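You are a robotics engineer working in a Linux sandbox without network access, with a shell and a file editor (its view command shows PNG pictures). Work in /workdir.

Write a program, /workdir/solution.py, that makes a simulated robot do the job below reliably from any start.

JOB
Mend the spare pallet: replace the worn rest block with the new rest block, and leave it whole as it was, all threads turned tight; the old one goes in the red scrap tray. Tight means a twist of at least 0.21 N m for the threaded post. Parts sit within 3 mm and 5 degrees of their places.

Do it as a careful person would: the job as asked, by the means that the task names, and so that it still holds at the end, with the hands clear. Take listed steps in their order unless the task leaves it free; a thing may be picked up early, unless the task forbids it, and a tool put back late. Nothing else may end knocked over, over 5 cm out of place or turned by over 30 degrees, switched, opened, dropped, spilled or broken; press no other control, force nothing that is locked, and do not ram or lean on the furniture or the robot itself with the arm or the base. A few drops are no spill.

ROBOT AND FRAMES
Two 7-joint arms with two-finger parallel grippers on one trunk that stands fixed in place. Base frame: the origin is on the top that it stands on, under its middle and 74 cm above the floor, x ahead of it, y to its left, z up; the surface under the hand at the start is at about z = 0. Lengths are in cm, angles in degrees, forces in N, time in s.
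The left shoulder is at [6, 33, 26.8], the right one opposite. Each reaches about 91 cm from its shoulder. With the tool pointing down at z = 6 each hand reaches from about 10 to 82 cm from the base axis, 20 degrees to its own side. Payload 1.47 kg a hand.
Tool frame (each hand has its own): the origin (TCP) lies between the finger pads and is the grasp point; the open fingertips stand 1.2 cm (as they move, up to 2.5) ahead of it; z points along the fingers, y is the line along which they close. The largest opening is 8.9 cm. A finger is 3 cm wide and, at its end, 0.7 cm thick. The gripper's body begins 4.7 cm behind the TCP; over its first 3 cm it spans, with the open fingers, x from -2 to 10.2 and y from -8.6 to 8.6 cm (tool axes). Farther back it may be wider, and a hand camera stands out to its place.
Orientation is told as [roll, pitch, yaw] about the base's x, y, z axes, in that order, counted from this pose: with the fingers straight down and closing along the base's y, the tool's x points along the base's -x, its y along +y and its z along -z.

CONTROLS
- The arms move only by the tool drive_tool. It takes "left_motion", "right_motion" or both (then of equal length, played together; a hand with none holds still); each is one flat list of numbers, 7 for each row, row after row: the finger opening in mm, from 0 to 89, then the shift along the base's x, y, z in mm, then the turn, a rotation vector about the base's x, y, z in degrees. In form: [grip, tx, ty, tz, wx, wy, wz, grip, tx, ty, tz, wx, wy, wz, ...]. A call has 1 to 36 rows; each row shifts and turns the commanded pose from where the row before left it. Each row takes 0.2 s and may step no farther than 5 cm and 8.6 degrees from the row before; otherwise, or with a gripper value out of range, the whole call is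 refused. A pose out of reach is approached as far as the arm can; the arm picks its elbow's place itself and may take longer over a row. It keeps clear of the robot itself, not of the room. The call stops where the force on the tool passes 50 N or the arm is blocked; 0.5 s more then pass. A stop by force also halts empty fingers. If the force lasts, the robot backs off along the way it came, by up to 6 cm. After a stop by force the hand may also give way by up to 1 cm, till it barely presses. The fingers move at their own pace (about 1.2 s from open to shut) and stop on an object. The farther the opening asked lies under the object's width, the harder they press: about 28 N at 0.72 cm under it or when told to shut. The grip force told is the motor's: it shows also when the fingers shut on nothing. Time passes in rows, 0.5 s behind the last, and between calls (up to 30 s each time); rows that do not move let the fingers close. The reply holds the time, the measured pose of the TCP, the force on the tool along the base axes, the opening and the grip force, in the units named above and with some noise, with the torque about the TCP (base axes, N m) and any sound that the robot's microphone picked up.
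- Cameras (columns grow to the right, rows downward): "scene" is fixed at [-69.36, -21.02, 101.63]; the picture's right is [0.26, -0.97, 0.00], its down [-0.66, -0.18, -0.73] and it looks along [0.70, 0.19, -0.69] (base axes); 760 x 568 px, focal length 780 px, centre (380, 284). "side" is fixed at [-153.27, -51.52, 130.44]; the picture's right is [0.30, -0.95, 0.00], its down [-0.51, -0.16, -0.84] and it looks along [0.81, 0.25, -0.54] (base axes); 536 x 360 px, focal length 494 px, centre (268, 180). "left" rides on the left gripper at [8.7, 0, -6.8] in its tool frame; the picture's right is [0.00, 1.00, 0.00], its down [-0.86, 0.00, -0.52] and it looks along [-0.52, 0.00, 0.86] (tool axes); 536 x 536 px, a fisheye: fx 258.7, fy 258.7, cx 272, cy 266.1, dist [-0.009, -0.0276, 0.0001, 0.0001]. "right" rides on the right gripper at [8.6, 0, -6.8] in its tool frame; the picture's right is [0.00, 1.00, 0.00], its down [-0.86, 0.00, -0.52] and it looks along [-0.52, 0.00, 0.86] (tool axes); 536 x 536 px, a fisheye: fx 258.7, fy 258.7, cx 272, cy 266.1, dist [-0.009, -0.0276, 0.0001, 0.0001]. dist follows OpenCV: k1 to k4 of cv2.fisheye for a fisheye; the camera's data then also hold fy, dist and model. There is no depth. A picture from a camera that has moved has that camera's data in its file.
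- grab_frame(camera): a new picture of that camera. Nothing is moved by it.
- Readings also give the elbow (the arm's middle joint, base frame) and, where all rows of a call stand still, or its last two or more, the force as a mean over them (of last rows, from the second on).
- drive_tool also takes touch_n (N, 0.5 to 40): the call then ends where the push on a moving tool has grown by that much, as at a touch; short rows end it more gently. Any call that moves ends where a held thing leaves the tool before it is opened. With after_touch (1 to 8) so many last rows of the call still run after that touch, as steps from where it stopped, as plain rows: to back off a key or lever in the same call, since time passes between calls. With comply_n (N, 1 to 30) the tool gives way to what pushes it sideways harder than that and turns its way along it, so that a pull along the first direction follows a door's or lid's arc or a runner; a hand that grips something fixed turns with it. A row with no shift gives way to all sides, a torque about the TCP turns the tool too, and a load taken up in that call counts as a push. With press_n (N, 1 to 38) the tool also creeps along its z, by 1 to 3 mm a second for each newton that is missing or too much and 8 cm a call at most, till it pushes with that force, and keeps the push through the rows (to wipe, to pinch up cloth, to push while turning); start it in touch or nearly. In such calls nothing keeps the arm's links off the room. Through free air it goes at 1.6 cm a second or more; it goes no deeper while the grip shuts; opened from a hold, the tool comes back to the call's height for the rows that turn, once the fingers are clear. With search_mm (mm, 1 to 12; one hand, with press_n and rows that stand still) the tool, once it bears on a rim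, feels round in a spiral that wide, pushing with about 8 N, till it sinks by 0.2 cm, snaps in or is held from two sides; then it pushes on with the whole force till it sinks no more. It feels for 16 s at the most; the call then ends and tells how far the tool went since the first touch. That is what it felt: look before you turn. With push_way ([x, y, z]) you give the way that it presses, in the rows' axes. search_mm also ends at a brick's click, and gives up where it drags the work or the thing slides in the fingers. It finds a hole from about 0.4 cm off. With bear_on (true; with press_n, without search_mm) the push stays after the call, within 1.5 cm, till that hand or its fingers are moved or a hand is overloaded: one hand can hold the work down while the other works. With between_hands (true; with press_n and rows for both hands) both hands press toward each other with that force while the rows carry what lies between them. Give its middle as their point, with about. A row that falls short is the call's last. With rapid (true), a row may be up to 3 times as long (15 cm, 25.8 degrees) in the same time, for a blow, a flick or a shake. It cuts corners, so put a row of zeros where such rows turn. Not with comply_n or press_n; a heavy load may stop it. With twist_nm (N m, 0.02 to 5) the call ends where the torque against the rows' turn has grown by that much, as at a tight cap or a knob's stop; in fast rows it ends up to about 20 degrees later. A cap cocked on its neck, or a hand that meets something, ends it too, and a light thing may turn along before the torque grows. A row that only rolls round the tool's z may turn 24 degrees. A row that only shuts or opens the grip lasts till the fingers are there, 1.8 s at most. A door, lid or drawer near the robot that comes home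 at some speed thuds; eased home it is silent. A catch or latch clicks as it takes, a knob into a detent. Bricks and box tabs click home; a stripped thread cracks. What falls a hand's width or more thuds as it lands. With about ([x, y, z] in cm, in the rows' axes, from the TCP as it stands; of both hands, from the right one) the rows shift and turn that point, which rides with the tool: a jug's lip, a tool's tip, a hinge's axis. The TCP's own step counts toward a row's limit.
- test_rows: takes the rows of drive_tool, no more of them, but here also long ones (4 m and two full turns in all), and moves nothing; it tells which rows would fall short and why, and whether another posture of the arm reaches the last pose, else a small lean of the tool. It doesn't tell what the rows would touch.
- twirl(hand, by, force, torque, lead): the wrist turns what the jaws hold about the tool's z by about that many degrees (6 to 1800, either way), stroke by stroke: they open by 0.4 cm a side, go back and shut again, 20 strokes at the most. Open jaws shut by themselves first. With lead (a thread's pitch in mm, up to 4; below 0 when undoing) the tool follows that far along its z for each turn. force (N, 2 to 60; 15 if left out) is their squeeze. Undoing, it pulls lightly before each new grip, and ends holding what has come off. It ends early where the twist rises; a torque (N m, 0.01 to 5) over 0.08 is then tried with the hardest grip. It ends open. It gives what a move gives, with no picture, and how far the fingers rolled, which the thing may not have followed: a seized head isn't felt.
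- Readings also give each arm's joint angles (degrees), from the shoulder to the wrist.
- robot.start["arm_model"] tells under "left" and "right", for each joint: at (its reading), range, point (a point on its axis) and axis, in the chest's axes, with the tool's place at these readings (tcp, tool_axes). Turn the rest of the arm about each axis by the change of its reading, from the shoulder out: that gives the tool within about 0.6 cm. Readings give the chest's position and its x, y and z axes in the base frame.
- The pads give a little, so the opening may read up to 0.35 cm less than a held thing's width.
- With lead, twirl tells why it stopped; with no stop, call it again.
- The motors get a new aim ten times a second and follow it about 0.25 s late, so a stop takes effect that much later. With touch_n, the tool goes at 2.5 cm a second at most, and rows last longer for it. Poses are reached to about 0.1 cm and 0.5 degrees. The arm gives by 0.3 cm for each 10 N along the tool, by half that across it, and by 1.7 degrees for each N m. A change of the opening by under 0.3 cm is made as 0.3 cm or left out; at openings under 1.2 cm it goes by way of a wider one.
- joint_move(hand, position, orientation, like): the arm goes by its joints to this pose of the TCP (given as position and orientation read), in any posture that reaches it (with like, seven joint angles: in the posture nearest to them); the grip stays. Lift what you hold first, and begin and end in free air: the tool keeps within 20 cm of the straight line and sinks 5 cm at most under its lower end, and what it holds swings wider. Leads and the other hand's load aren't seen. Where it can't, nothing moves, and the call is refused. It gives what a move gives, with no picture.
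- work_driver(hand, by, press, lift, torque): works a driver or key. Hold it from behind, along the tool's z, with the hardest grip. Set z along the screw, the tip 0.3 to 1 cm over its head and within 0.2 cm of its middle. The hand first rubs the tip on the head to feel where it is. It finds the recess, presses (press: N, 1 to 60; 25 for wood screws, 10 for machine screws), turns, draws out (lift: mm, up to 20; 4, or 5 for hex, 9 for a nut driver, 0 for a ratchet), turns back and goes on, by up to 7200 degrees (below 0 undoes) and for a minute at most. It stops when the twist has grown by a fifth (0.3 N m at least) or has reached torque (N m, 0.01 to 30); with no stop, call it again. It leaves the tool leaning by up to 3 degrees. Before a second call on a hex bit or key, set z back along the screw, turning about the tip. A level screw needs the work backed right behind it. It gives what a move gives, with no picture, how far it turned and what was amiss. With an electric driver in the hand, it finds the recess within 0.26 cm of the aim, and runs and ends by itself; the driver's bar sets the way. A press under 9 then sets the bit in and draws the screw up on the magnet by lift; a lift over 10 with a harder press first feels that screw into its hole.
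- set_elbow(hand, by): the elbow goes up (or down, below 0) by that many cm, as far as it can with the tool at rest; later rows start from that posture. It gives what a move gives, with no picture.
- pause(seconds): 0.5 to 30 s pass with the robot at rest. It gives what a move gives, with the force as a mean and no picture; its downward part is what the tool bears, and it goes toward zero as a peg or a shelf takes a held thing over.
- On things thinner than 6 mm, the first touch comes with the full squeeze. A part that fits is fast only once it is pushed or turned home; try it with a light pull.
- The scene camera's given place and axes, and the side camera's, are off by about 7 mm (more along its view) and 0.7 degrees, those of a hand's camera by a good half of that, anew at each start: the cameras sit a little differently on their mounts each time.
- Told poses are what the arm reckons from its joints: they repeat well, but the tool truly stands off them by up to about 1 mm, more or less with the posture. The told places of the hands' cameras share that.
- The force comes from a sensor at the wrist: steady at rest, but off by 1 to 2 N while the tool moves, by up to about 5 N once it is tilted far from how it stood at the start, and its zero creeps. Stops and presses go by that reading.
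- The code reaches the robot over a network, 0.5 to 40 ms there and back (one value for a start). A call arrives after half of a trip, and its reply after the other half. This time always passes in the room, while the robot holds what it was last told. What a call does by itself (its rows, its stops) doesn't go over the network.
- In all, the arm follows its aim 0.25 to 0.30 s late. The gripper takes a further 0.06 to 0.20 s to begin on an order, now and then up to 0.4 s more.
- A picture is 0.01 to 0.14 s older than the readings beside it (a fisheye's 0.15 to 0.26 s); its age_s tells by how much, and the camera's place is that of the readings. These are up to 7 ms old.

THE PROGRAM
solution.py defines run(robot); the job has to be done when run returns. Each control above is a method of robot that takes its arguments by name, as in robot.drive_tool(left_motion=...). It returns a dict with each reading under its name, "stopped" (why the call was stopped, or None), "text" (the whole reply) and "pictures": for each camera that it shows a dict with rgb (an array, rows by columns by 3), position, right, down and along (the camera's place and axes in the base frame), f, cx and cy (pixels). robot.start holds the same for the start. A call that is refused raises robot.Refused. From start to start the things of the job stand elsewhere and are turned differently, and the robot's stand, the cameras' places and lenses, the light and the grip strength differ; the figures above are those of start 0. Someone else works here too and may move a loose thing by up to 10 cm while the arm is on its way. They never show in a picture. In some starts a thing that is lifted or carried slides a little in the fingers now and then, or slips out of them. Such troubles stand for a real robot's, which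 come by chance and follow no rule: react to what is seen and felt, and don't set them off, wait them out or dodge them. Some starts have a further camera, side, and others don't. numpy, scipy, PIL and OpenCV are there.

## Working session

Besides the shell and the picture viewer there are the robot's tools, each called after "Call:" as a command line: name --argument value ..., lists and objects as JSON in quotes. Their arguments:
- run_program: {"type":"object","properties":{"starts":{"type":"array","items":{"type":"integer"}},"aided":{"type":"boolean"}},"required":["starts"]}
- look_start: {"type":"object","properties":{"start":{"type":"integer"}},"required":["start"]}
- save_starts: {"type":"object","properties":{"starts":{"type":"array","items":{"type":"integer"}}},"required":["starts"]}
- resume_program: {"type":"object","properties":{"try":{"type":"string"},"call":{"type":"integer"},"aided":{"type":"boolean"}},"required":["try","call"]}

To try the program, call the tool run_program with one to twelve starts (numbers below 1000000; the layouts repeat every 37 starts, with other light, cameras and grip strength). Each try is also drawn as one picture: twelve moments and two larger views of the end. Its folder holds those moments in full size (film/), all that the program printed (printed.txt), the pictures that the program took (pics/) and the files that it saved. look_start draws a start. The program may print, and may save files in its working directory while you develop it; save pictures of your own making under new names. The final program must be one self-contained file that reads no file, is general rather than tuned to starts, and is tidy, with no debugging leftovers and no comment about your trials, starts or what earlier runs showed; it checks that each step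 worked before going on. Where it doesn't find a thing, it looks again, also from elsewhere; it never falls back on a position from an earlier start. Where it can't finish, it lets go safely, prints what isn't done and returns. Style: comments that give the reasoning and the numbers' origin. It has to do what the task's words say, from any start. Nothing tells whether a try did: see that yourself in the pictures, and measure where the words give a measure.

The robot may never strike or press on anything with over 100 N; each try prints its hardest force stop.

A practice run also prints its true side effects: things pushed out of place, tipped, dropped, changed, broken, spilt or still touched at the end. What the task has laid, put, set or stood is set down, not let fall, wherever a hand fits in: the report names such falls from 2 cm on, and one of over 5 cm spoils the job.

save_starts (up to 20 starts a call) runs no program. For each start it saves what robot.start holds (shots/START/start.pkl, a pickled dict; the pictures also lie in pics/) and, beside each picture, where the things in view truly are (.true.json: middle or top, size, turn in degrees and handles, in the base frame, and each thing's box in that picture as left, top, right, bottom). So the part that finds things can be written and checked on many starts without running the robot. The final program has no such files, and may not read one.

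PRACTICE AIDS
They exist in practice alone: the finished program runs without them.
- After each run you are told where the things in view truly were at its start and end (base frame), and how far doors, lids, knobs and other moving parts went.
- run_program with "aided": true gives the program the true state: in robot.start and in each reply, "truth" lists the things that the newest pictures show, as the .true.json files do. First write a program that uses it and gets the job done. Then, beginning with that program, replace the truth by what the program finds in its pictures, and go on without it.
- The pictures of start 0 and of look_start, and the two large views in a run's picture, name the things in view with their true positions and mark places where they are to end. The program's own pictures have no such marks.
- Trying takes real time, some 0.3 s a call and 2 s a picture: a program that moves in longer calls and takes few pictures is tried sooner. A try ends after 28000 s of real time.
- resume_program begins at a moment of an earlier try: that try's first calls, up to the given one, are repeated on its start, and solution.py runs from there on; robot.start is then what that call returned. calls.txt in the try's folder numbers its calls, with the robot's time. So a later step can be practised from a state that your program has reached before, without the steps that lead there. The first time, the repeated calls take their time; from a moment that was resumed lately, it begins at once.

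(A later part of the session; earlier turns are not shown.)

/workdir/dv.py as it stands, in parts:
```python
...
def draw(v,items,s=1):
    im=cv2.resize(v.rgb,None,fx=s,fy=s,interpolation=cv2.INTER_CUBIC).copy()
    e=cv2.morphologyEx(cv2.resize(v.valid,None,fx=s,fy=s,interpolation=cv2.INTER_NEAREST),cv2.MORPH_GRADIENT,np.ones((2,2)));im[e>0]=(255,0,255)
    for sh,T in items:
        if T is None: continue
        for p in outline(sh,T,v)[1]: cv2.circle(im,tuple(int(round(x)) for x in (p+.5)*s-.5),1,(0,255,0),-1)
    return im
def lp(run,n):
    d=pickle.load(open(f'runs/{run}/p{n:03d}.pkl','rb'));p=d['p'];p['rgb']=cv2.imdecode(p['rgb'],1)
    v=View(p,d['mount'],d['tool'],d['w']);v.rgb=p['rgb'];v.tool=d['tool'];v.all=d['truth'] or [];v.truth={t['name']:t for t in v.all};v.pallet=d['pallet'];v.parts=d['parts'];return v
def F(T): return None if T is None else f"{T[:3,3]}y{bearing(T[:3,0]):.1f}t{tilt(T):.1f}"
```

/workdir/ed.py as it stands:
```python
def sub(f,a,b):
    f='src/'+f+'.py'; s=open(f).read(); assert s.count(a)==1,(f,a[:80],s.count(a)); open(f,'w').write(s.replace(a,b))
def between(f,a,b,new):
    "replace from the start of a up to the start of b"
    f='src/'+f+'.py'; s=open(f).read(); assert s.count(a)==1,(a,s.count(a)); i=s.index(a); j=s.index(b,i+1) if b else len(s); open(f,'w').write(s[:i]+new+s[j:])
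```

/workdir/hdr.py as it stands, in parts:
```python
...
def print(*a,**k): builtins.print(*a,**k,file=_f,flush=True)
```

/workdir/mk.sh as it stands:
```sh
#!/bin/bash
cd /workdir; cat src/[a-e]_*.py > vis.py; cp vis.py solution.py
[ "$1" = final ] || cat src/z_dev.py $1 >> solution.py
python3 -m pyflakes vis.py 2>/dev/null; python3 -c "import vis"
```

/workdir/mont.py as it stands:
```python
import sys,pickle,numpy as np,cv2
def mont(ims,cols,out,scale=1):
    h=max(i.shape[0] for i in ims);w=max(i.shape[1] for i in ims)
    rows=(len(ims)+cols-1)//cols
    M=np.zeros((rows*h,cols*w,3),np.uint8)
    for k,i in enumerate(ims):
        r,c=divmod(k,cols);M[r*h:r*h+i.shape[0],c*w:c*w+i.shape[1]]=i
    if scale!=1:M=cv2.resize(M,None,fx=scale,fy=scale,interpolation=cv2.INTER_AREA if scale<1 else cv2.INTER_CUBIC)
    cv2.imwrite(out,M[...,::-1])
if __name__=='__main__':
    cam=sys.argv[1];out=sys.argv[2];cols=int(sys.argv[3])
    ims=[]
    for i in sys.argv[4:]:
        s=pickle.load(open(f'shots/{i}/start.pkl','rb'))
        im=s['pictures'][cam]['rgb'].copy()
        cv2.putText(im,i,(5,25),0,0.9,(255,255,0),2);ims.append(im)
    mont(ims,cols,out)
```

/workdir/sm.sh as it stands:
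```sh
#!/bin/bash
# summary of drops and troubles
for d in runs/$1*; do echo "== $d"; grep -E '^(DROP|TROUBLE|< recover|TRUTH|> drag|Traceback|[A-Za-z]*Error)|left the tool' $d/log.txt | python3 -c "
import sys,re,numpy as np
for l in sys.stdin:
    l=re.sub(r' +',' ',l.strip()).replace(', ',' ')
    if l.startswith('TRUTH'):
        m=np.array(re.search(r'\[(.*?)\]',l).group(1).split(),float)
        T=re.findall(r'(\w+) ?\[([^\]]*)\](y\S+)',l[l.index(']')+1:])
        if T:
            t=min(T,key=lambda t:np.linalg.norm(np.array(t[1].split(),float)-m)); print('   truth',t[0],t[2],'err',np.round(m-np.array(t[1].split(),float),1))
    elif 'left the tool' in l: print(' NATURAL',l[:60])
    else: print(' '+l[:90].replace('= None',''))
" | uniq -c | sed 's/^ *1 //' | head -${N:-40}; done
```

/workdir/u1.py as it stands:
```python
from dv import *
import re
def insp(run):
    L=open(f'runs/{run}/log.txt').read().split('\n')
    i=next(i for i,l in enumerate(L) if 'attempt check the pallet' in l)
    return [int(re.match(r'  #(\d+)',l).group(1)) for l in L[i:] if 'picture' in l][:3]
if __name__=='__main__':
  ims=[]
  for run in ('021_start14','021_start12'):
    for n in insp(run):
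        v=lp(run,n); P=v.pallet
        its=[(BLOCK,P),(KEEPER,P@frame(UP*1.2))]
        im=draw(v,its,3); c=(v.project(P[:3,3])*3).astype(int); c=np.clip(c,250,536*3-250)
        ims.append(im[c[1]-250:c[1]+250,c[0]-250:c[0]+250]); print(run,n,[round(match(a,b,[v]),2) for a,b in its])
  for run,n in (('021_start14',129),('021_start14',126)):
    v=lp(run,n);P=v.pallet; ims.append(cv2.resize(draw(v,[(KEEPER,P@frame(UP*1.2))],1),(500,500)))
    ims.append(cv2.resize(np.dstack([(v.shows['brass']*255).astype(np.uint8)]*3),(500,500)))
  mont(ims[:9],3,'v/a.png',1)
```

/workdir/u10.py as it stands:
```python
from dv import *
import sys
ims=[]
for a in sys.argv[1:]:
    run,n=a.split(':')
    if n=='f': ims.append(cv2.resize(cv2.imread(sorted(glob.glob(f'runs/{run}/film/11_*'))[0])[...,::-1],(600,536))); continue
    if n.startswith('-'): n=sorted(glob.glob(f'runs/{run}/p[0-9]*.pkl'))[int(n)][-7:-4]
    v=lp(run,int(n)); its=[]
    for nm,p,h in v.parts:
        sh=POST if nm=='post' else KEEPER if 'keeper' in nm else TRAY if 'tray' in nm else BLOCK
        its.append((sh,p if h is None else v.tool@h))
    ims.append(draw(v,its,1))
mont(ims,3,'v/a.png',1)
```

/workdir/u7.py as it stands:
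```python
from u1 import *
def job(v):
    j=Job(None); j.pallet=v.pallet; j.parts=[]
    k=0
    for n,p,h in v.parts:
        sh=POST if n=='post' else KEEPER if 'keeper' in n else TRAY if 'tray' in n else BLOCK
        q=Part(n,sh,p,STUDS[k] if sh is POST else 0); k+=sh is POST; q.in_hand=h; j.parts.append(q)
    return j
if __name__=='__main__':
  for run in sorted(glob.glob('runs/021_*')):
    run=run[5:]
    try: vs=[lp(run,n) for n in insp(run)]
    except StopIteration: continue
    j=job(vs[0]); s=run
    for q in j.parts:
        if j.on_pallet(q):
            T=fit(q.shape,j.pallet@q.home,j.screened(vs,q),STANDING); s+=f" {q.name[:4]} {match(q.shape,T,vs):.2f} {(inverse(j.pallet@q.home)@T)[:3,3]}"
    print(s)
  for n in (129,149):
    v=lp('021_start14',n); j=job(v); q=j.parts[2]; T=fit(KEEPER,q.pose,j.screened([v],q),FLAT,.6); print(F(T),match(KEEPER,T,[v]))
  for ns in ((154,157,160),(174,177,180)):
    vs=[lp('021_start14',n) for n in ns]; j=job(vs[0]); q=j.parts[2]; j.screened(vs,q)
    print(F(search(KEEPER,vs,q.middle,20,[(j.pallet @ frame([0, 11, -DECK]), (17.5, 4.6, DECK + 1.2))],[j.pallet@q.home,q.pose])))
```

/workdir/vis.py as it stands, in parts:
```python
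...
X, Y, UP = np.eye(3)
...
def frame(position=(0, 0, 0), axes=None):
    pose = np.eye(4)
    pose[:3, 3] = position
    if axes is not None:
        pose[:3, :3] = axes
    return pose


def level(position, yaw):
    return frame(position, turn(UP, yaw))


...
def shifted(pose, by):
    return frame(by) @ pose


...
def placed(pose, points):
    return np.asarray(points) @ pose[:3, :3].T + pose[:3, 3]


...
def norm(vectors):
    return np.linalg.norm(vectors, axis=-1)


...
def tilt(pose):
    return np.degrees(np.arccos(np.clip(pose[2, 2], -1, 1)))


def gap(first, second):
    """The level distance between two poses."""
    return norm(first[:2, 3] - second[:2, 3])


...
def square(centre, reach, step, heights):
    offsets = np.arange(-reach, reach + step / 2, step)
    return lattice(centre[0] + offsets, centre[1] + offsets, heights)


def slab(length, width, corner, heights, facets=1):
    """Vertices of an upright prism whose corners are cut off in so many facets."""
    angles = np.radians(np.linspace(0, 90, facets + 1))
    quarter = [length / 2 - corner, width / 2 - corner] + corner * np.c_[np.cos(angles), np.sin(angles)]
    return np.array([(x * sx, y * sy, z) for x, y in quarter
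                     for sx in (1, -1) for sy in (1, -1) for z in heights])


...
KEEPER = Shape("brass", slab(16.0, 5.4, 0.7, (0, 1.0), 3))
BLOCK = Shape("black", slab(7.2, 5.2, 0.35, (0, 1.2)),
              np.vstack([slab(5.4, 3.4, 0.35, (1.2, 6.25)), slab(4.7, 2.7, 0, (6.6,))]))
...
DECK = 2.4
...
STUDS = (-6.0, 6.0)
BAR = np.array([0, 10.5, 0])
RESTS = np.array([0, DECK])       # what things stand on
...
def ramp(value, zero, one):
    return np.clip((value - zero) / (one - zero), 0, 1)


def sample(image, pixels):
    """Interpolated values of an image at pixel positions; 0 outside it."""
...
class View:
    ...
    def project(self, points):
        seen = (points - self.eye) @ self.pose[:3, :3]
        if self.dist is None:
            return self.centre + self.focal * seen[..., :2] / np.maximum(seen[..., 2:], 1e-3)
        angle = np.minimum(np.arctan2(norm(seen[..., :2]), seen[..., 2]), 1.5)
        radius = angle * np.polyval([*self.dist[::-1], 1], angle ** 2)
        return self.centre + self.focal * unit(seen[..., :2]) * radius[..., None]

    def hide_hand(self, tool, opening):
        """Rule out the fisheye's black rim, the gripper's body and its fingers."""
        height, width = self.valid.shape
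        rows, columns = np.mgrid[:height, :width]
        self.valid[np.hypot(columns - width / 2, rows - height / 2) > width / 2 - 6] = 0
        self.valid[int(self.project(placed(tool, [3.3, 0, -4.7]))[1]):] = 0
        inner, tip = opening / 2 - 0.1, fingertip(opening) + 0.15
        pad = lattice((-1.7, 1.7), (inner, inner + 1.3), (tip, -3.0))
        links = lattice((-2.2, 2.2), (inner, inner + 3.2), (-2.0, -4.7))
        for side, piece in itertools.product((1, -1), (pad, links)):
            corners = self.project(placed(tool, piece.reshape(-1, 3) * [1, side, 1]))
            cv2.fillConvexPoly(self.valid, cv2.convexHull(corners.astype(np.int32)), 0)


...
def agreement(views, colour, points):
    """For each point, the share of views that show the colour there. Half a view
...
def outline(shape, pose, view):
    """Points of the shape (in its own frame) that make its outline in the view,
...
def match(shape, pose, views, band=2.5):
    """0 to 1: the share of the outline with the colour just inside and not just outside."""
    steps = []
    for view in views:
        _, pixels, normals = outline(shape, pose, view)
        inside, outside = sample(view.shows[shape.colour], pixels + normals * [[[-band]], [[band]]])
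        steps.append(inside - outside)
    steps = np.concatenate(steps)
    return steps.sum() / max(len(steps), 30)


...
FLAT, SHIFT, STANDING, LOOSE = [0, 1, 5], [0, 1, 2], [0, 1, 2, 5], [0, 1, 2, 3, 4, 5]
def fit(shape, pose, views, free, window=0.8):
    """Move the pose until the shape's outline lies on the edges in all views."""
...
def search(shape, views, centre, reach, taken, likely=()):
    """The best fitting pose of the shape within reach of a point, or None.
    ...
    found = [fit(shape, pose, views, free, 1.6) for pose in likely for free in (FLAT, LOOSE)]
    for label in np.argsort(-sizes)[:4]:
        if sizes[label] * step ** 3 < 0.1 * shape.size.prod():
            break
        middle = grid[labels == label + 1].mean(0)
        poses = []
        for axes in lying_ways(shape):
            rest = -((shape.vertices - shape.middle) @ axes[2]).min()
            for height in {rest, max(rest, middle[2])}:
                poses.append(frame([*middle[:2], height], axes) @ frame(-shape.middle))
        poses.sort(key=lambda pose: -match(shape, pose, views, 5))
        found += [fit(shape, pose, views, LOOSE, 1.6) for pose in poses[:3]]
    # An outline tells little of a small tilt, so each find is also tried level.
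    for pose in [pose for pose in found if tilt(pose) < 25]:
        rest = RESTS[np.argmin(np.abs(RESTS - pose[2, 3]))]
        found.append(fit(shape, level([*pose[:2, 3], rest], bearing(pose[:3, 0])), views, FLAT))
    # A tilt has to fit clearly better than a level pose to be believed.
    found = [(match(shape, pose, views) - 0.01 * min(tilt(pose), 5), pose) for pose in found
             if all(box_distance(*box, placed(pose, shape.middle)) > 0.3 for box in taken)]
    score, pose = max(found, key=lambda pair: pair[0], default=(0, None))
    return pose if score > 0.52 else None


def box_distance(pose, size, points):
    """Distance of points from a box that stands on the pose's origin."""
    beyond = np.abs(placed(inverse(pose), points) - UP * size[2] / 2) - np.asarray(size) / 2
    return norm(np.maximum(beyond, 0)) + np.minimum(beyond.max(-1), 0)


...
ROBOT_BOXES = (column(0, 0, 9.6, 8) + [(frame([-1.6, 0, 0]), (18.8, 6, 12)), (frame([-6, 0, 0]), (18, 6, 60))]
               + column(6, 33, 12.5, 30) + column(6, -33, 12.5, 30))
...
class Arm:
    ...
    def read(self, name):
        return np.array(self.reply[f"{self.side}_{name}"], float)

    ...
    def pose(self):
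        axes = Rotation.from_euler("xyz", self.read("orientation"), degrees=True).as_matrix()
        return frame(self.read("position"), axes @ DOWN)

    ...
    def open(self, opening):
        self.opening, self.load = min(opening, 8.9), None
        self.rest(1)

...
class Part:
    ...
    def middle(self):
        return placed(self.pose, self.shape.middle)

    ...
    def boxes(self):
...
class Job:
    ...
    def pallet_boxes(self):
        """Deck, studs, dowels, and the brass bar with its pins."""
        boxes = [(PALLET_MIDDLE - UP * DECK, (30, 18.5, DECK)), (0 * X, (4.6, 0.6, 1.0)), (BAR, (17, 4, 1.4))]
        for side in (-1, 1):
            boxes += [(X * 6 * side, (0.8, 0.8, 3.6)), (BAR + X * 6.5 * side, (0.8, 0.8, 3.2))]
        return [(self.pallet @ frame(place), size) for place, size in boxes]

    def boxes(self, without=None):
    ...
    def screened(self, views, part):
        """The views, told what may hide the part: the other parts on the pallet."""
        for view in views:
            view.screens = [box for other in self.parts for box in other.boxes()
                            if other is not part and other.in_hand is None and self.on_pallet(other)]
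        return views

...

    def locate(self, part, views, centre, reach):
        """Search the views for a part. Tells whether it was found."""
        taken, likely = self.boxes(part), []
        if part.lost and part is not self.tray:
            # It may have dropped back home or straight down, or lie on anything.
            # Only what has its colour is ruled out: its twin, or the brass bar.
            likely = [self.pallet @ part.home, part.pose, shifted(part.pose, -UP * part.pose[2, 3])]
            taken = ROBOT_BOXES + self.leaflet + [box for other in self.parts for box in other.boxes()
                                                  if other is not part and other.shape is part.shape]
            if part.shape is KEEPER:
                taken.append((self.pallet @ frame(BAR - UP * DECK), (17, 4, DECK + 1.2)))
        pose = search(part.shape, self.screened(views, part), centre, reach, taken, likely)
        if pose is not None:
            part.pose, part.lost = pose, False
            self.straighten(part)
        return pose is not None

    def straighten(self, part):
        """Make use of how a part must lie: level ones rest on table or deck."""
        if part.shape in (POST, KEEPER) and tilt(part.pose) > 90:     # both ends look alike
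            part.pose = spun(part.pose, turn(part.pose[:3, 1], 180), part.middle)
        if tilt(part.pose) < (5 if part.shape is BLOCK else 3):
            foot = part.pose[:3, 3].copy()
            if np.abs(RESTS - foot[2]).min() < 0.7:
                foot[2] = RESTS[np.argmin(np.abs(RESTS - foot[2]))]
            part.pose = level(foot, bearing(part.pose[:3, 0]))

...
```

View /workdir/v/a.png

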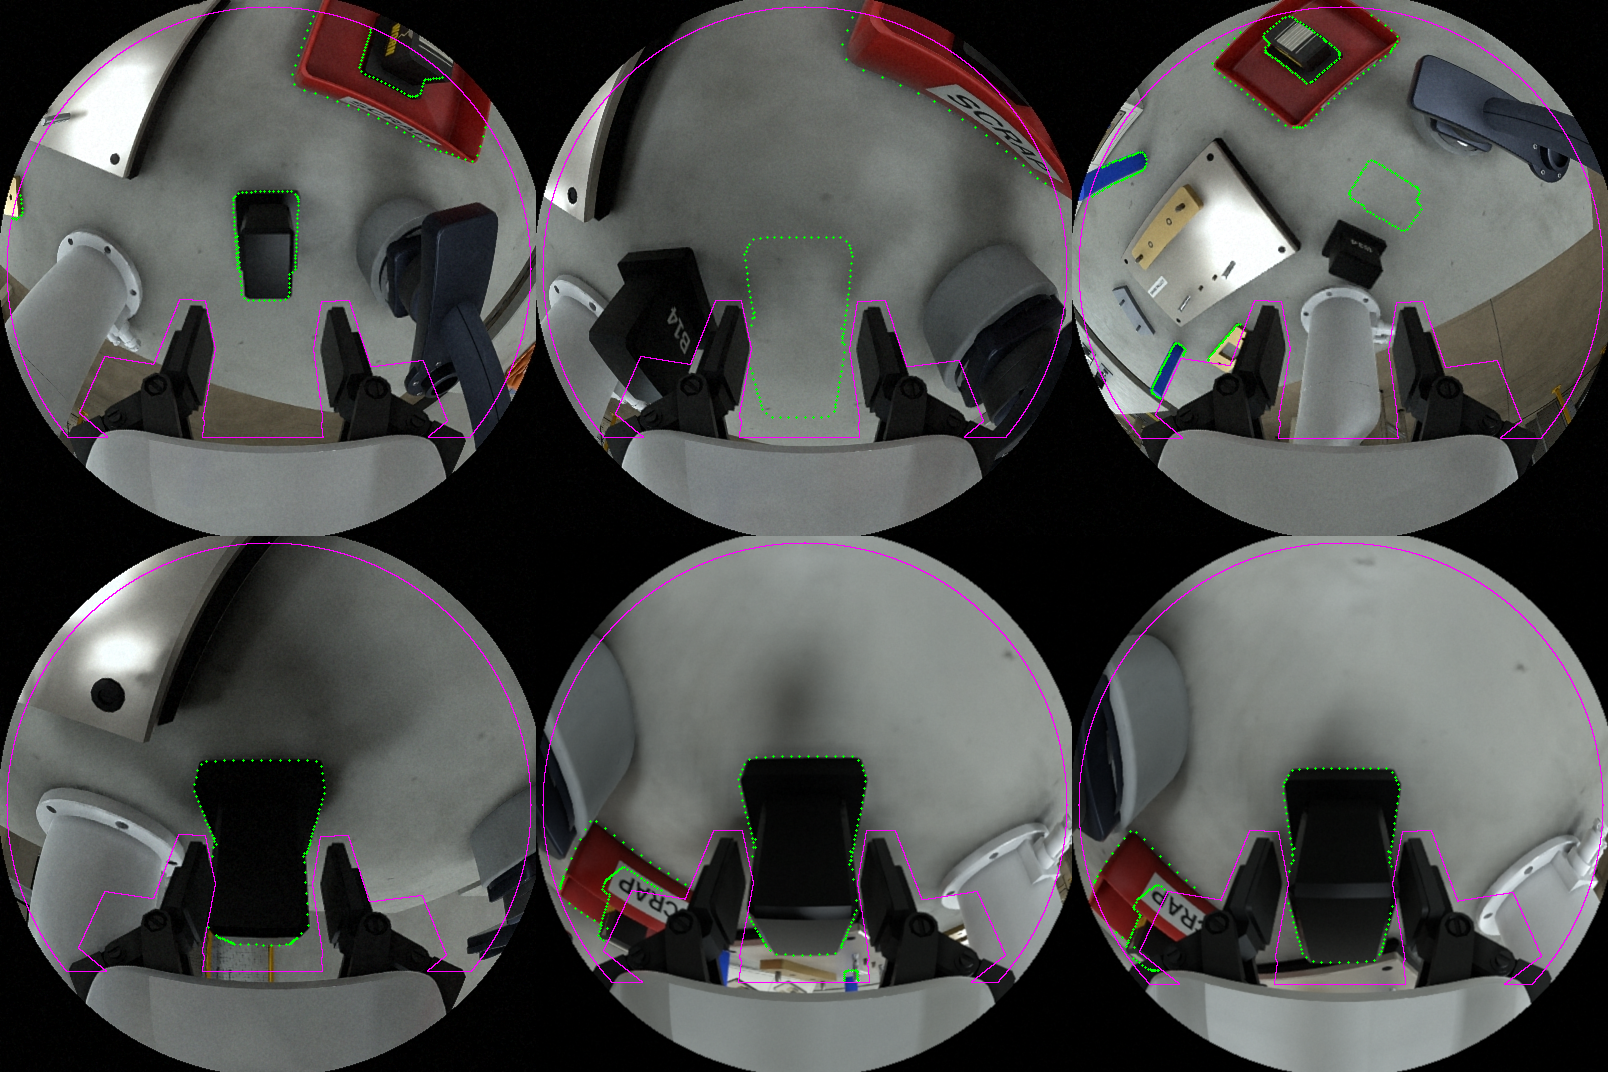

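```bash
cd /workdir && cat > u16.py <<'E'
from dv import *
from u7 import job
import re
def m2(shape,pose,views,band=2.5):
    steps=[]
    for view in views:
        _,pixels,normals=outline(shape,pose,view)
        both=pixels+normals*[[[-band]],[[band]]]
        i,o=sample(view.shows['black'],both)
        a,b=sample(view.tone,both).max(-1)
        steps.append(np.maximum(i-o,ramp(b/(a+0.05),1.3,1.8)*ramp(a,0.9,0.7)))
    s=np.concatenate(steps); return s.sum()/max(len(s),30)
out=[]
for f in sorted(glob.glob('runs/02[1-9]_*/log.txt')):
    run=f.split('/')[1]; n=None; cur=None
    for l in open(f):
        m=re.match(r'  #(\d+) picture',l)
        if m: n=int(m.group(1))
        m=re.match(r'> (take|release) <(\w+ ?\w*) \[',l)
        if m: cur=m.group(2).strip()
        if (l.startswith('< confirm') and 'block' in l[:25]) or (l.startswith('!! confirm') and cur and 'block' in cur):
            v=lp(run,n); j=job(v); q=[p for p in j.parts if p.name==cur][0]
            T=fit(BLOCK,q.pose,j.screened([v],q),FLAT)
            off=[fit(BLOCK,q.pose@frame(d),[v],FLAT) for d in (X*5,-X*5,Y*5,-Y*5)]
            off=[o for o in off if gap(o,T)>1.5]
            out.append((match(BLOCK,T,[v]),m2(BLOCK,T,[v]),max([match(BLOCK,o,[v]) for o in off]+[0]),max([m2(BLOCK,o,[v]) for o in off]+[0]),run,n,cur,l[:2]))
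out.sort()
for o in out[:14]: print('%.2f %.2f | %.2f %.2f'%o[:4],*o[4:])
A=np.array([o[:4] for o in out]); print(len(A),np.percentile(A,[1,5,50,95,100],0))
E
python3 u16.py
```

```text
-0.00 0.00 | 0.17 0.18 024_start33 171 new block !!
0.47 0.76 | 0.10 0.19 024_start62 168 new block !!
0.48 0.74 | 0.23 0.32 024_start33 200 new block !!
0.51 0.74 | 0.29 0.32 024_start33 220 new block < 
0.51 0.78 | 0.38 0.48 022_start17 158 worn block < 
0.54 0.92 | 0.21 0.26 024_start36 169 new block < 
0.57 0.72 | 0.33 0.35 024_start62 188 new block < 
0.59 0.83 | 0.20 0.29 021_start12 169 new block < 
0.63 0.82 | 0.09 0.22 021_start6 169 new block < 
0.64 0.80 | 0.27 0.40 024_start36 183 new block < 
0.65 0.78 | 0.24 0.26 021_start9 169 new block < 
0.65 0.83 | 0.23 0.25 022_start16 169 new block < 
0.67 0.93 | 0.28 0.40 022_start22 186 new block < 
0.68 0.79 | 0.46 0.49 021_start15 159 worn block < 
128 [[0.47 0.72 0.1  0.13]
 [0.58 0.78 0.15 0.19]
 [0.83 0.94 0.36 0.41]
 [0.99 1.   0.52 0.58]
 [1.   1.   0.65 0.7 ]]
```

```bash
cd /workdir && python3 - <<'E'
from ed import *
sub('b_vis','''        inside, outside = sample(view.shows[shape.colour], pixels + normals * [[[-band]], [[band]]])
        steps.append(inside - outside)
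''','''        beside = pixels + normals * [[[-band]], [[band]]]
        step = np.subtract(*sample(view.shows[shape.colour], beside))
        if shape.colour == "black":       # glare greys it and shadow darkens the table, but a contrast stays
            inside, outside = sample(view.tone, beside).max(-1)
            step = np.maximum(step, ramp(outside / (inside + 0.05), 1.3, 1.8) * ramp(inside, 0.9, 0.7))
        steps.append(step)
''')
E
./mk.sh; python3 - <<'E'
from dv import *
from u7 import job
for ns in ((176,179,182),(185,188,191),(205,208,211)):
    vs=[lp('024_start33',n) for n in ns]; j=job(vs[0]); q=j.parts[-1]; q.lost=True; j.leaflet=[]
    j.idle=type('A',(),{'aim':frame([29,-33,36])})
    T=level([7.05,20.4,0],166); print([round(match(BLOCK,fit(BLOCK,T,vs,FLAT),[v]),2) for v in vs], agreement(vs,'black',placed(T,BLOCK.core)).mean())
    print(j.locate(q,vs,q.middle,20),F(q.pose))
vs=[lp('024_start33',n) for n in (176,179,182)]
mont([draw(v,[(BLOCK,level([7.05,20.4,0],166))]) for v in vs],3,'v/a.png',1)
E
```

```text
[np.float32(0.8), np.float32(1.0), np.float32(1.0)] 0.6899985Traceback (most recent call last):
  File "<stdin>", line 7, in <module>
  File "/workdir/vis.py", line 1008, in locate
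    if part.lost and part is not self.tray:
                                 ^^^^^^^^^
AttributeError: 'Job' object has no attribute 'tray'
```

View /workdir/v/a.png

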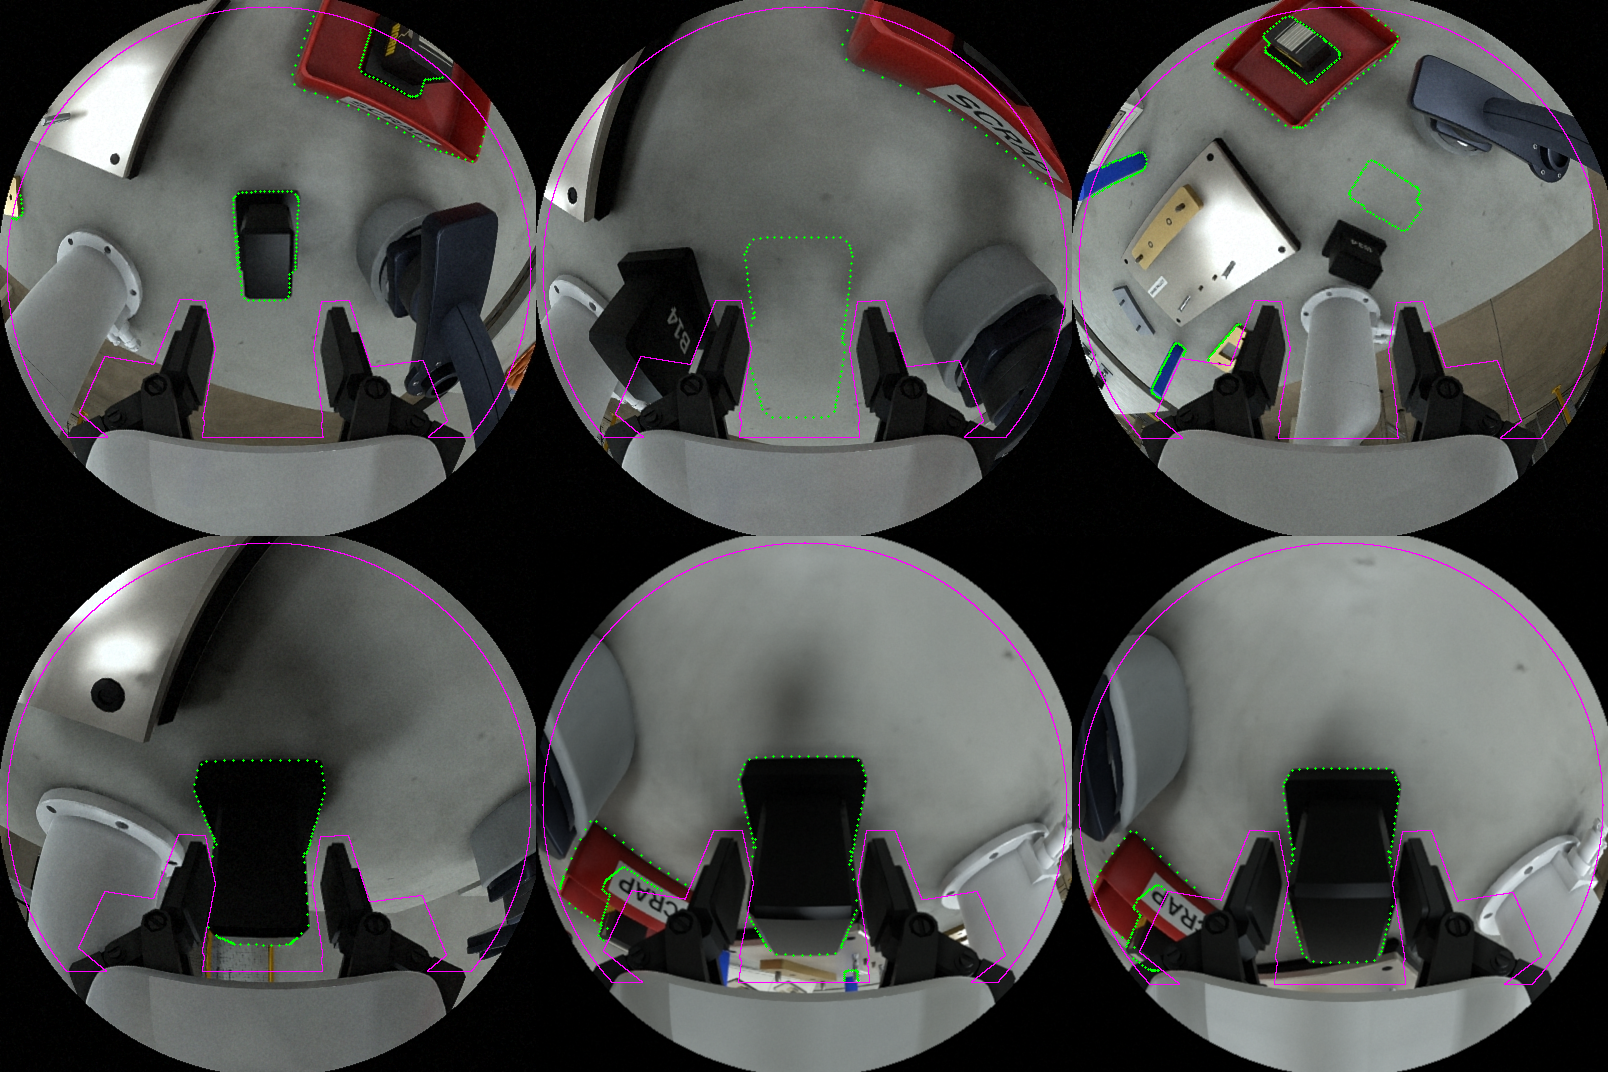

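```bash
cd /workdir && python3 - <<'E'
import re
s=open('u7.py').read().replace("    return j\nif","    j.posts=j.parts[:2]; j.keeper,j.worn,j.tray,j.new=(j.parts[2:]+[None]*4)[:4]; j.idle=type('A',(),{'aim':frame([29,-33*np.sign(j.pallet[1,3]),36])})\n    return j\nif",1); open('u7.py','w').write(s)
E
python3 - <<'E'
from dv import *
from u7 import job
for ns in ((176,179,182),(185,188,191),(205,208,211)):
    vs=[lp('024_start33',n) for n in ns]; j=job(vs[0]); q=j.new; q.lost=True
    T=level([7.05,20.4,0],166); print([round(float(match(BLOCK,fit(BLOCK,T,vs,FLAT),[v])),2) for v in vs], [agreement([v],'black',placed(T,BLOCK.core)).mean()*1.5 for v in vs])
    grid = square(q.middle, 20, .8, np.arange(0.5, 11.6, .8)); filled=agreement(vs,'black',grid)>.68
    for b in ROBOT_BOXES: filled&=box_distance(*b,grid)>.5
    L,c=ndimage.label(filled); sz=np.bincount(L.ravel())[1:]
    print([(int(sz[i]*.512),grid[L==i+1].mean(0).round().tolist()) for i in np.argsort(-sz)[:6]])
    print(j.locate(q,vs,q.middle,20),F(q.pose))
E
```

```text
[0.8, 1.0, 1.0] [np.float32(0.4151845), np.float32(1.0000002), np.float32(0.99981004)]
[(184, [-10.0, -5.0, 4.0]), (141, [17.0, -2.0, 3.0]), (107, [8.0, 21.0, 3.0]), (7, [20.0, -3.0, 6.0]), (6, [5.0, 19.0, 7.0]), (3, [6.0, 19.0, 1.0])]
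False [ 5.22 12.12  0.  ]y163.1t0.0
[1.0, 1.0, 0.83] [np.float32(1.0000002), np.float32(1.0000002), np.float32(0.60701245)]
[(154, [8.0, 21.0, 3.0]), (143, [17.0, -1.0, 4.0]), (105, [-10.0, -5.0, 3.0]), (10, [5.0, 19.0, 6.0]), (6, [20.0, -4.0, 6.0]), (1, [-15.0, -7.0, 11.0])]
True [ 7.11 20.33  0.  ]y-14.3t0.0
[0.76, 1.0, 1.0] [np.float32(0.36011183), np.float32(1.0000002), np.float32(1.0000002)]
[(88, [8.0, 21.0, 2.0]), (31, [17.0, 1.0, 6.0]), (3, [4.0, 19.0, 2.0]), (2, [8.0, 19.0, 8.0]), (2, [7.0, 19.0, 5.0]), (1, [25.0, 10.0, 1.0])]
True [ 7.14 20.33  0.  ]y-14.4t0.0
```

```bash
cd /workdir && python3 - <<'E'
from ed import *
sub('b_vis','''        found += [fit(shape, pose, views, LOOSE, 1.6) for pose in poses[:3]]
''','''        found += [fit(shape, pose, views, LOOSE, 1.6) for pose in poses[:3]]
        found += [fit(shape, pose, views, FLAT, 2.0) for pose in [pose for pose in poses if tilt(pose) < 1][:3]]
''')
E
./mk.sh; python3 - <<'E'
from dv import *
from u7 import job
for ns in ((176,179,182),(185,188,191),(205,208,211)):
    vs=[lp('024_start33',n) for n in ns]; j=job(vs[0]); q=j.new; q.lost=True; t=time.time()
    print(j.locate(q,vs,q.middle,20),F(q.pose),time.time()-t)
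E
cat > u17.py <<'E'
# replay all logged recoveries
from dv import *
from u7 import job
import re
for f in sorted(glob.glob('runs/0[12]*/log.txt')):
    run=f.split('/')[1]; L=open(f).read().split('\n')
    if not glob.glob(f'runs/{run}/p[0-9]*.pkl') or int(run[:3])<17: continue
    last=None
    for i,l in enumerate(L):
        m=re.match(r'> recover <(.*?) \[([^\]]*)\]',l)
        if not m: continue
        ns=[]
        for k in L[i+1:]:
            if k.endswith('picture'): ns.append(int(k.split()[0][1:]))
            if k.startswith(('< search','< fit_pallet','!!')): break
        try: vs=[lp(run,n) for n in ns]; j=job(vs[0])
        except Exception as e: continue
        at=np.array(m.group(2).split(),float); q=min([p for p in j.parts if p.name==m.group(1)],key=lambda p:norm(p.pose[:3,3]-at)); q.lost=True
        key={'post':'threaded'}.get(q.name,q.name.split()[0]); tr=[t for v in vs for t in v.all if t['name'].startswith(key) and 'centre' in t]
        ok=j.locate(q,vs,q.middle,20)
        t=min(tr,key=lambda t:norm(q.middle-t['centre'])) if tr else None
        if t and last and norm(np.array(t['centre'])-last)<.3: continue
        last=t and t['centre']
        print(run,ns[0],q.name,ok,f"t{tilt(q.pose):.0f}",t and f"true t{t['tilt']} err {norm(q.middle-t['centre']):.1f}")
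E
python3 u17.py
```

```text
True [ 7.11 20.36  0.  ]y165.5t0.0 2.8452510833740234
True [ 7.11 20.33  0.  ]y-14.3t0.0 2.8512988090515137
True [ 7.14 20.33  0.  ]y-14.4t0.0 2.1153805255889893
017_start2 118 post True t0 true t0 err 0.2
018_start2 436 post True t5 true t5 err 0.2
018_start2 470 post True t77 true t103 err 0.2
020_start10 285 post True t12 true t13 err 0.1
020_start15 135 keeper plate True t0 true t0 err 0.1
021_start13 121 post True t0 true t0 err 0.0
021_start14 134 keeper plate True t0 true t0 err 0.0
021_start23 140 keeper plate True t0 true t0 err 0.1
021_start7 134 keeper plate True t0 true t0 err 0.1
022_start15 201 keeper plate True t0 true t0 err 0.2
022_start15 277 post False t0 true t0 err 12.2
022_start16 180 new block True t0 true t0 err 0.0
022_start17 202 keeper plate True t0 true t0 err 0.2
022_start17 278 post False t0 true t0 err 12.2
022_start18 167 worn block True t0 true t0 err 0.4
022_start19 164 worn block False t0 true t0 err 6.6
022_start21 141 keeper plate True t11 true t15 err 0.2
022_start22 206 keeper plate True t0 true t180 err 0.3
022_start7 182 new block True t0 true t0 err 0.1
023_start25 80 post True t0 true t0 err 0.2
023_start25 156 keeper plate True t0 true t16 err 0.7
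023_start26 135 post True t90 true t90 err 0.2
023_start27 80 post True t90 true t90 err 0.1
023_start28 71 post True t0 true t0 err 0.1
023_start29 125 post True t73 true t108 err 0.2
023_start29 165 post True t90 true t90 err 0.2
023_start29 182 post True t90 true t90 err 0.2
023_start30 142 keeper plate True t25 true t27 err 0.1
023_start30 160 keeper plate True t14 true t16 err 0.0
023_start31 82 post False t0 true t0 err 22.8
024_start33 176 new block True t0 true t0 err 0.2
024_start62 173 new block True t0 true t0 err 0.2
```

```bash
cd /workdir && N=14 ./sm.sh 022_start15;  N=14 ./sm.sh 022_start19; grep -A14 '^> recover <post' runs/022_start15/log.txt | grep -v '^  #.* t[0-9]' | grep -v test_rows | cut -c1-200 | head; grep -A24 '^> recover <worn' runs/022_start19/log.txt | grep -v '^  #.* t[0-9]' | grep -v test_rows | cut -c1-200 | head -12; python3 u10.py 022_start15:277 022_start15:280 022_start15:283 022_start19:164 022_start19:167 022_start19:170
```

```text
== runs/022_start15
 DROP put the keeper 1 [26.9 22.57 10.56]y-134.4t0.3
 < recover <keeper plate [26.96 22.7 3.6 ]y-134.3t0.0>  cpu1.3
 DROP screw post 2 1 [22.66 18.48 7.38]y-91.2t0.2
== runs/022_start19
 DROP take post 2 -1 [ 45.95 -16.75 1.74]y-149.8t0.3
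 NATURAL #159 t260.9 n24 [43.34 -36.74 12.0] [0.2 -0.1 135.0] F [0.1 
 < recover <worn block [ 37.88 -52.26 1.5 ]y-26.8t164.9>  cpu4.1
> recover <post [22.75 18.46  7.37]y-91.2t0.3 LOST>
  #277 picture
  #280 picture
  #283 picture
< fit_pallet = [26.84 22.72  2.4 ]y-134.4t0.0  
< check_pallet = None pallet [26.94 22.66  2.4 ]y-134.5t0.0 
< search = None  
--
> recover <post [22.75 18.46  7.37]y-91.2t0.3 LOST>
  #296 picture
> recover <worn block [ 43.34 -36.84   6.92]y-45.3t0.1 LOST>
  #164 picture
  #167 picture
  #170 picture
< fit_pallet = [ 27.02 -29.55   2.4 ]y-45.2t0.0  
< check_pallet = None pallet [ 26.99 -29.59   2.4 ]y-45.2t0.0 
< search = None  cpu1.4
  #173 picture
  #176 picture
  #179 picture
< fit_pallet = [ 27.03 -29.56   2.4 ]y-45.1t0.0  
< check_pallet = None pallet [ 26.99 -29.59   2.4 ]y-45.2t0.0 
```

View /workdir/v/a.png

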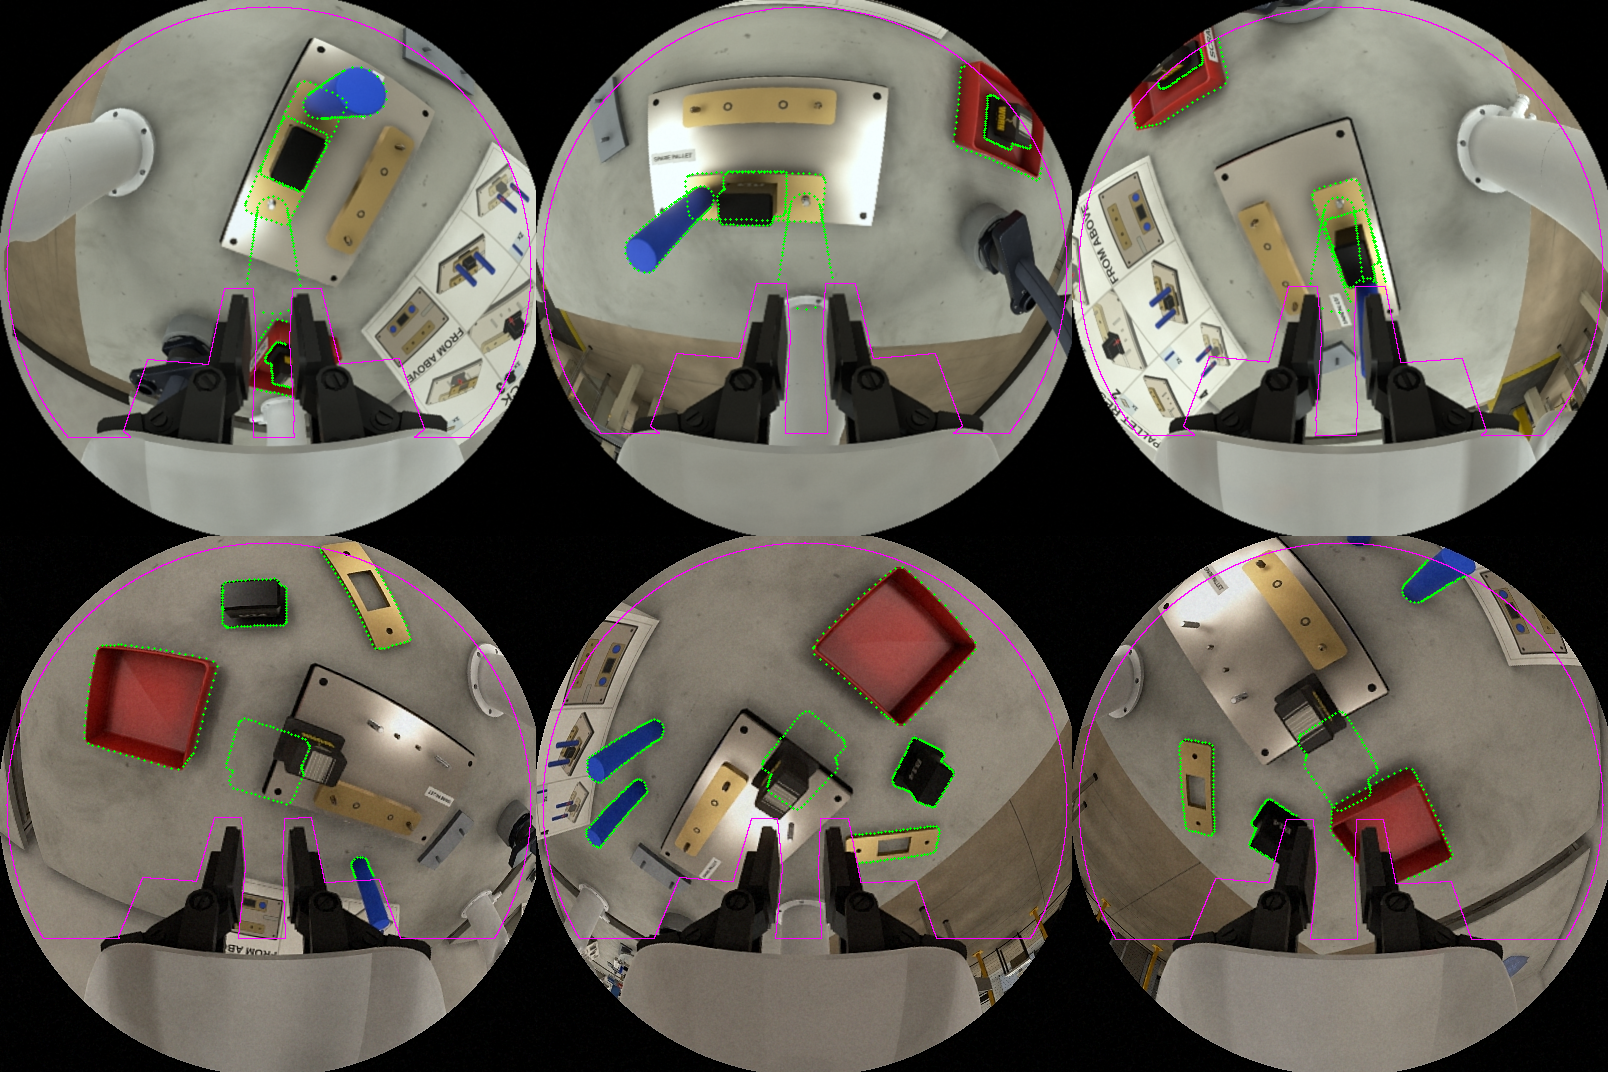

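```bash
cd /workdir && python3 - <<'E'
from dv import *
from u7 import job
for ns in ((164,167,170),(173,176,179)):
    vs=[lp('022_start19',n) for n in ns]; j=job(vs[0]); q=j.worn; q.lost=True
    t=[t for v in vs for t in v.all if 'worn' in t['name']][0]; print(t['centre'],t['yaw'],t['tilt'])
    T=level(np.array(t['centre'])-UP*3.3,t['yaw']); T2=fit(BLOCK,T,vs,FLAT); print(F(T2),[round(float(match(BLOCK,T2,[v])),2) for v in vs], [round(float(agreement([v],'black',placed(T,BLOCK.core)).mean()*1.5),2) for v in vs])
    grid = square(q.middle, 20, .8, np.arange(0.5, 11.6, .8)); filled=agreement(vs,'black',grid)>.68
    for b in ROBOT_BOXES+j.new.boxes(): filled&=box_distance(*b,grid)>.5
    L,c=ndimage.label(filled); sz=np.bincount(L.ravel())[1:]
    print([(int(sz[i]*.512),grid[L==i+1].mean(0).round(1).tolist()) for i in np.argsort(-sz)[:6]])
    print(j.locate(q,vs,q.middle,20),F(q.pose))
E
```

```text
[39.4, -34.1, 5.7] -45.0 0
[ 39.4 -34.1   2.4]y-45.3t0.0 [0.9, 0.87, 0.95] [0.68, 0.66, 0.6]
[(95, [41.0, -35.0, 3.8]), (55, [38.6, -49.9, 6.9]), (12, [54.6, -56.1, 3.1]), (10, [37.8, -32.0, 7.7]), (6, [35.6, -54.0, 2.8]), (3, [36.8, -34.2, 1.6])]
False [ 43.34 -36.84   6.92]y-45.3t0.1
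[39.4, -34.1, 5.7] -45.0 0
[ 39.41 -34.11   2.4 ]y-45.0t0.0 [0.93, 0.9, 0.88] [0.49, 0.58, 0.51]
[(72, [41.4, -35.3, 4.3]), (67, [38.6, -50.2, 7.5]), (16, [37.9, -31.9, 6.7]), (5, [54.7, -56.6, 3.1]), (2, [35.2, -53.6, 2.7]), (2, [36.8, -54.4, 2.7])]
True [ 37.89 -52.25   1.67]y-26.0t165.5
```

```bash
cd /workdir && python3 - <<'E'
from ed import *
sub('b_vis','''            corners = self.project(placed(tool, piece.reshape(-1, 3) * [1, side, 1]))
            cv2.fillConvexPoly(self.valid, cv2.convexHull(corners.astype(np.int32)), 0)
''','''            self.hide(placed(tool, piece.reshape(-1, 3) * [1, side, 1]))

    def hide(self, points):
        """Rule out the part of the picture that the points span."""
        cv2.fillConvexPoly(self.valid, cv2.convexHull(self.project(points).astype(np.int32)), 0)
''')
between('e_job','    def locate(','    def straighten(','''    def locate(self, part, views, centre, reach):
        """Search the views for a part. Tells whether it was found."""
        # Other things of its colour must not be taken for it: its twin, or the brass bar.
        alike = [box for other in self.parts for box in other.boxes()
                 if other is not part and other.shape is part.shape]
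        if part.shape is KEEPER:
            alike.append((self.pallet @ frame(BAR), BAR_SIZE))
        for view, (pose, (length, width, height)) in itertools.product(views, alike):
            view.hide(placed(pose, slab(length + 0.6, width + 0.6, 0.3, np.linspace(0, height + 0.3, 5))))
        taken, likely = self.boxes(part), []
        if part.lost and part is not self.tray:   # it may have dropped home, straight down, or on anything
            taken = ROBOT_BOXES + self.leaflet + alike
            likely = [self.pallet @ part.home, part.pose, shifted(part.pose, -UP * part.pose[2, 3])]
        pose = search(part.shape, self.screened(views, part), centre, reach, taken, likely)
        if pose is not None:
            part.pose, part.lost = pose, False
            self.straighten(part)
        return pose is not None

''')
sub('e_job','(BAR, (17, 4, 1.4))]','(BAR, BAR_SIZE)]')
sub('a_head','BAR = np.array([0, 10.5, 0])','BAR, BAR_SIZE = np.array([0, 10.5, 0]), (17, 4, 1.4)')
sub('b_vis','for height in {rest, max(rest, middle[2])}:','for height in {*(rest + RESTS), max(rest + DECK, middle[2])}:')
sub('b_vis','''             if all(box_distance(*box, placed(pose, shape.middle)) > 0.3 for box in taken)]''','''             if all(box_distance(*box, placed(pose, shape.middle)) > 0.3 for box in taken)
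             and placed(pose, shape.vertices)[:, 2].min() > -1]''')
E
./mk.sh; python3 u17.py
```

```text
017_start2 118 post True t0 true t0 err 0.2
018_start2 436 post True t5 true t5 err 0.2
018_start2 470 post True t77 true t103 err 0.3
020_start10 285 post True t12 true t13 err 0.1
020_start15 135 keeper plate True t0 true t0 err 0.1
021_start13 121 post True t0 true t0 err 0.0
021_start14 134 keeper plate True t0 true t0 err 0.0
021_start23 140 keeper plate True t0 true t0 err 0.1
021_start7 134 keeper plate True t0 true t0 err 0.1
022_start15 201 keeper plate True t0 true t0 err 0.2
022_start15 277 post False t0 true t0 err 12.2
022_start16 180 new block True t0 true t0 err 0.0
022_start17 202 keeper plate True t0 true t0 err 0.2
022_start17 278 post False t0 true t0 err 12.2
022_start18 167 worn block True t7 true t0 err 0.4
022_start19 164 worn block False t0 true t0 err 6.6
022_start21 141 keeper plate True t10 true t15 err 0.2
022_start22 206 keeper plate True t0 true t180 err 0.3
022_start7 182 new block True t0 true t0 err 0.1
023_start25 80 post True t0 true t0 err 0.2
023_start25 156 keeper plate True t0 true t16 err 0.7
023_start26 135 post True t90 true t90 err 0.2
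023_start27 80 post True t90 true t90 err 0.1
023_start28 71 post True t0 true t0 err 0.1
023_start29 125 post True t73 true t108 err 0.2
023_start29 165 post True t90 true t90 err 0.2
023_start29 182 post True t90 true t90 err 0.2
023_start30 142 keeper plate True t25 true t27 err 0.1
023_start30 160 keeper plate True t14 true t16 err 0.0
023_start31 82 post False t0 true t0 err 22.8
024_start33 176 new block True t0 true t0 err 0.2
024_start62 173 new block True t0 true t0 err 0.2
```

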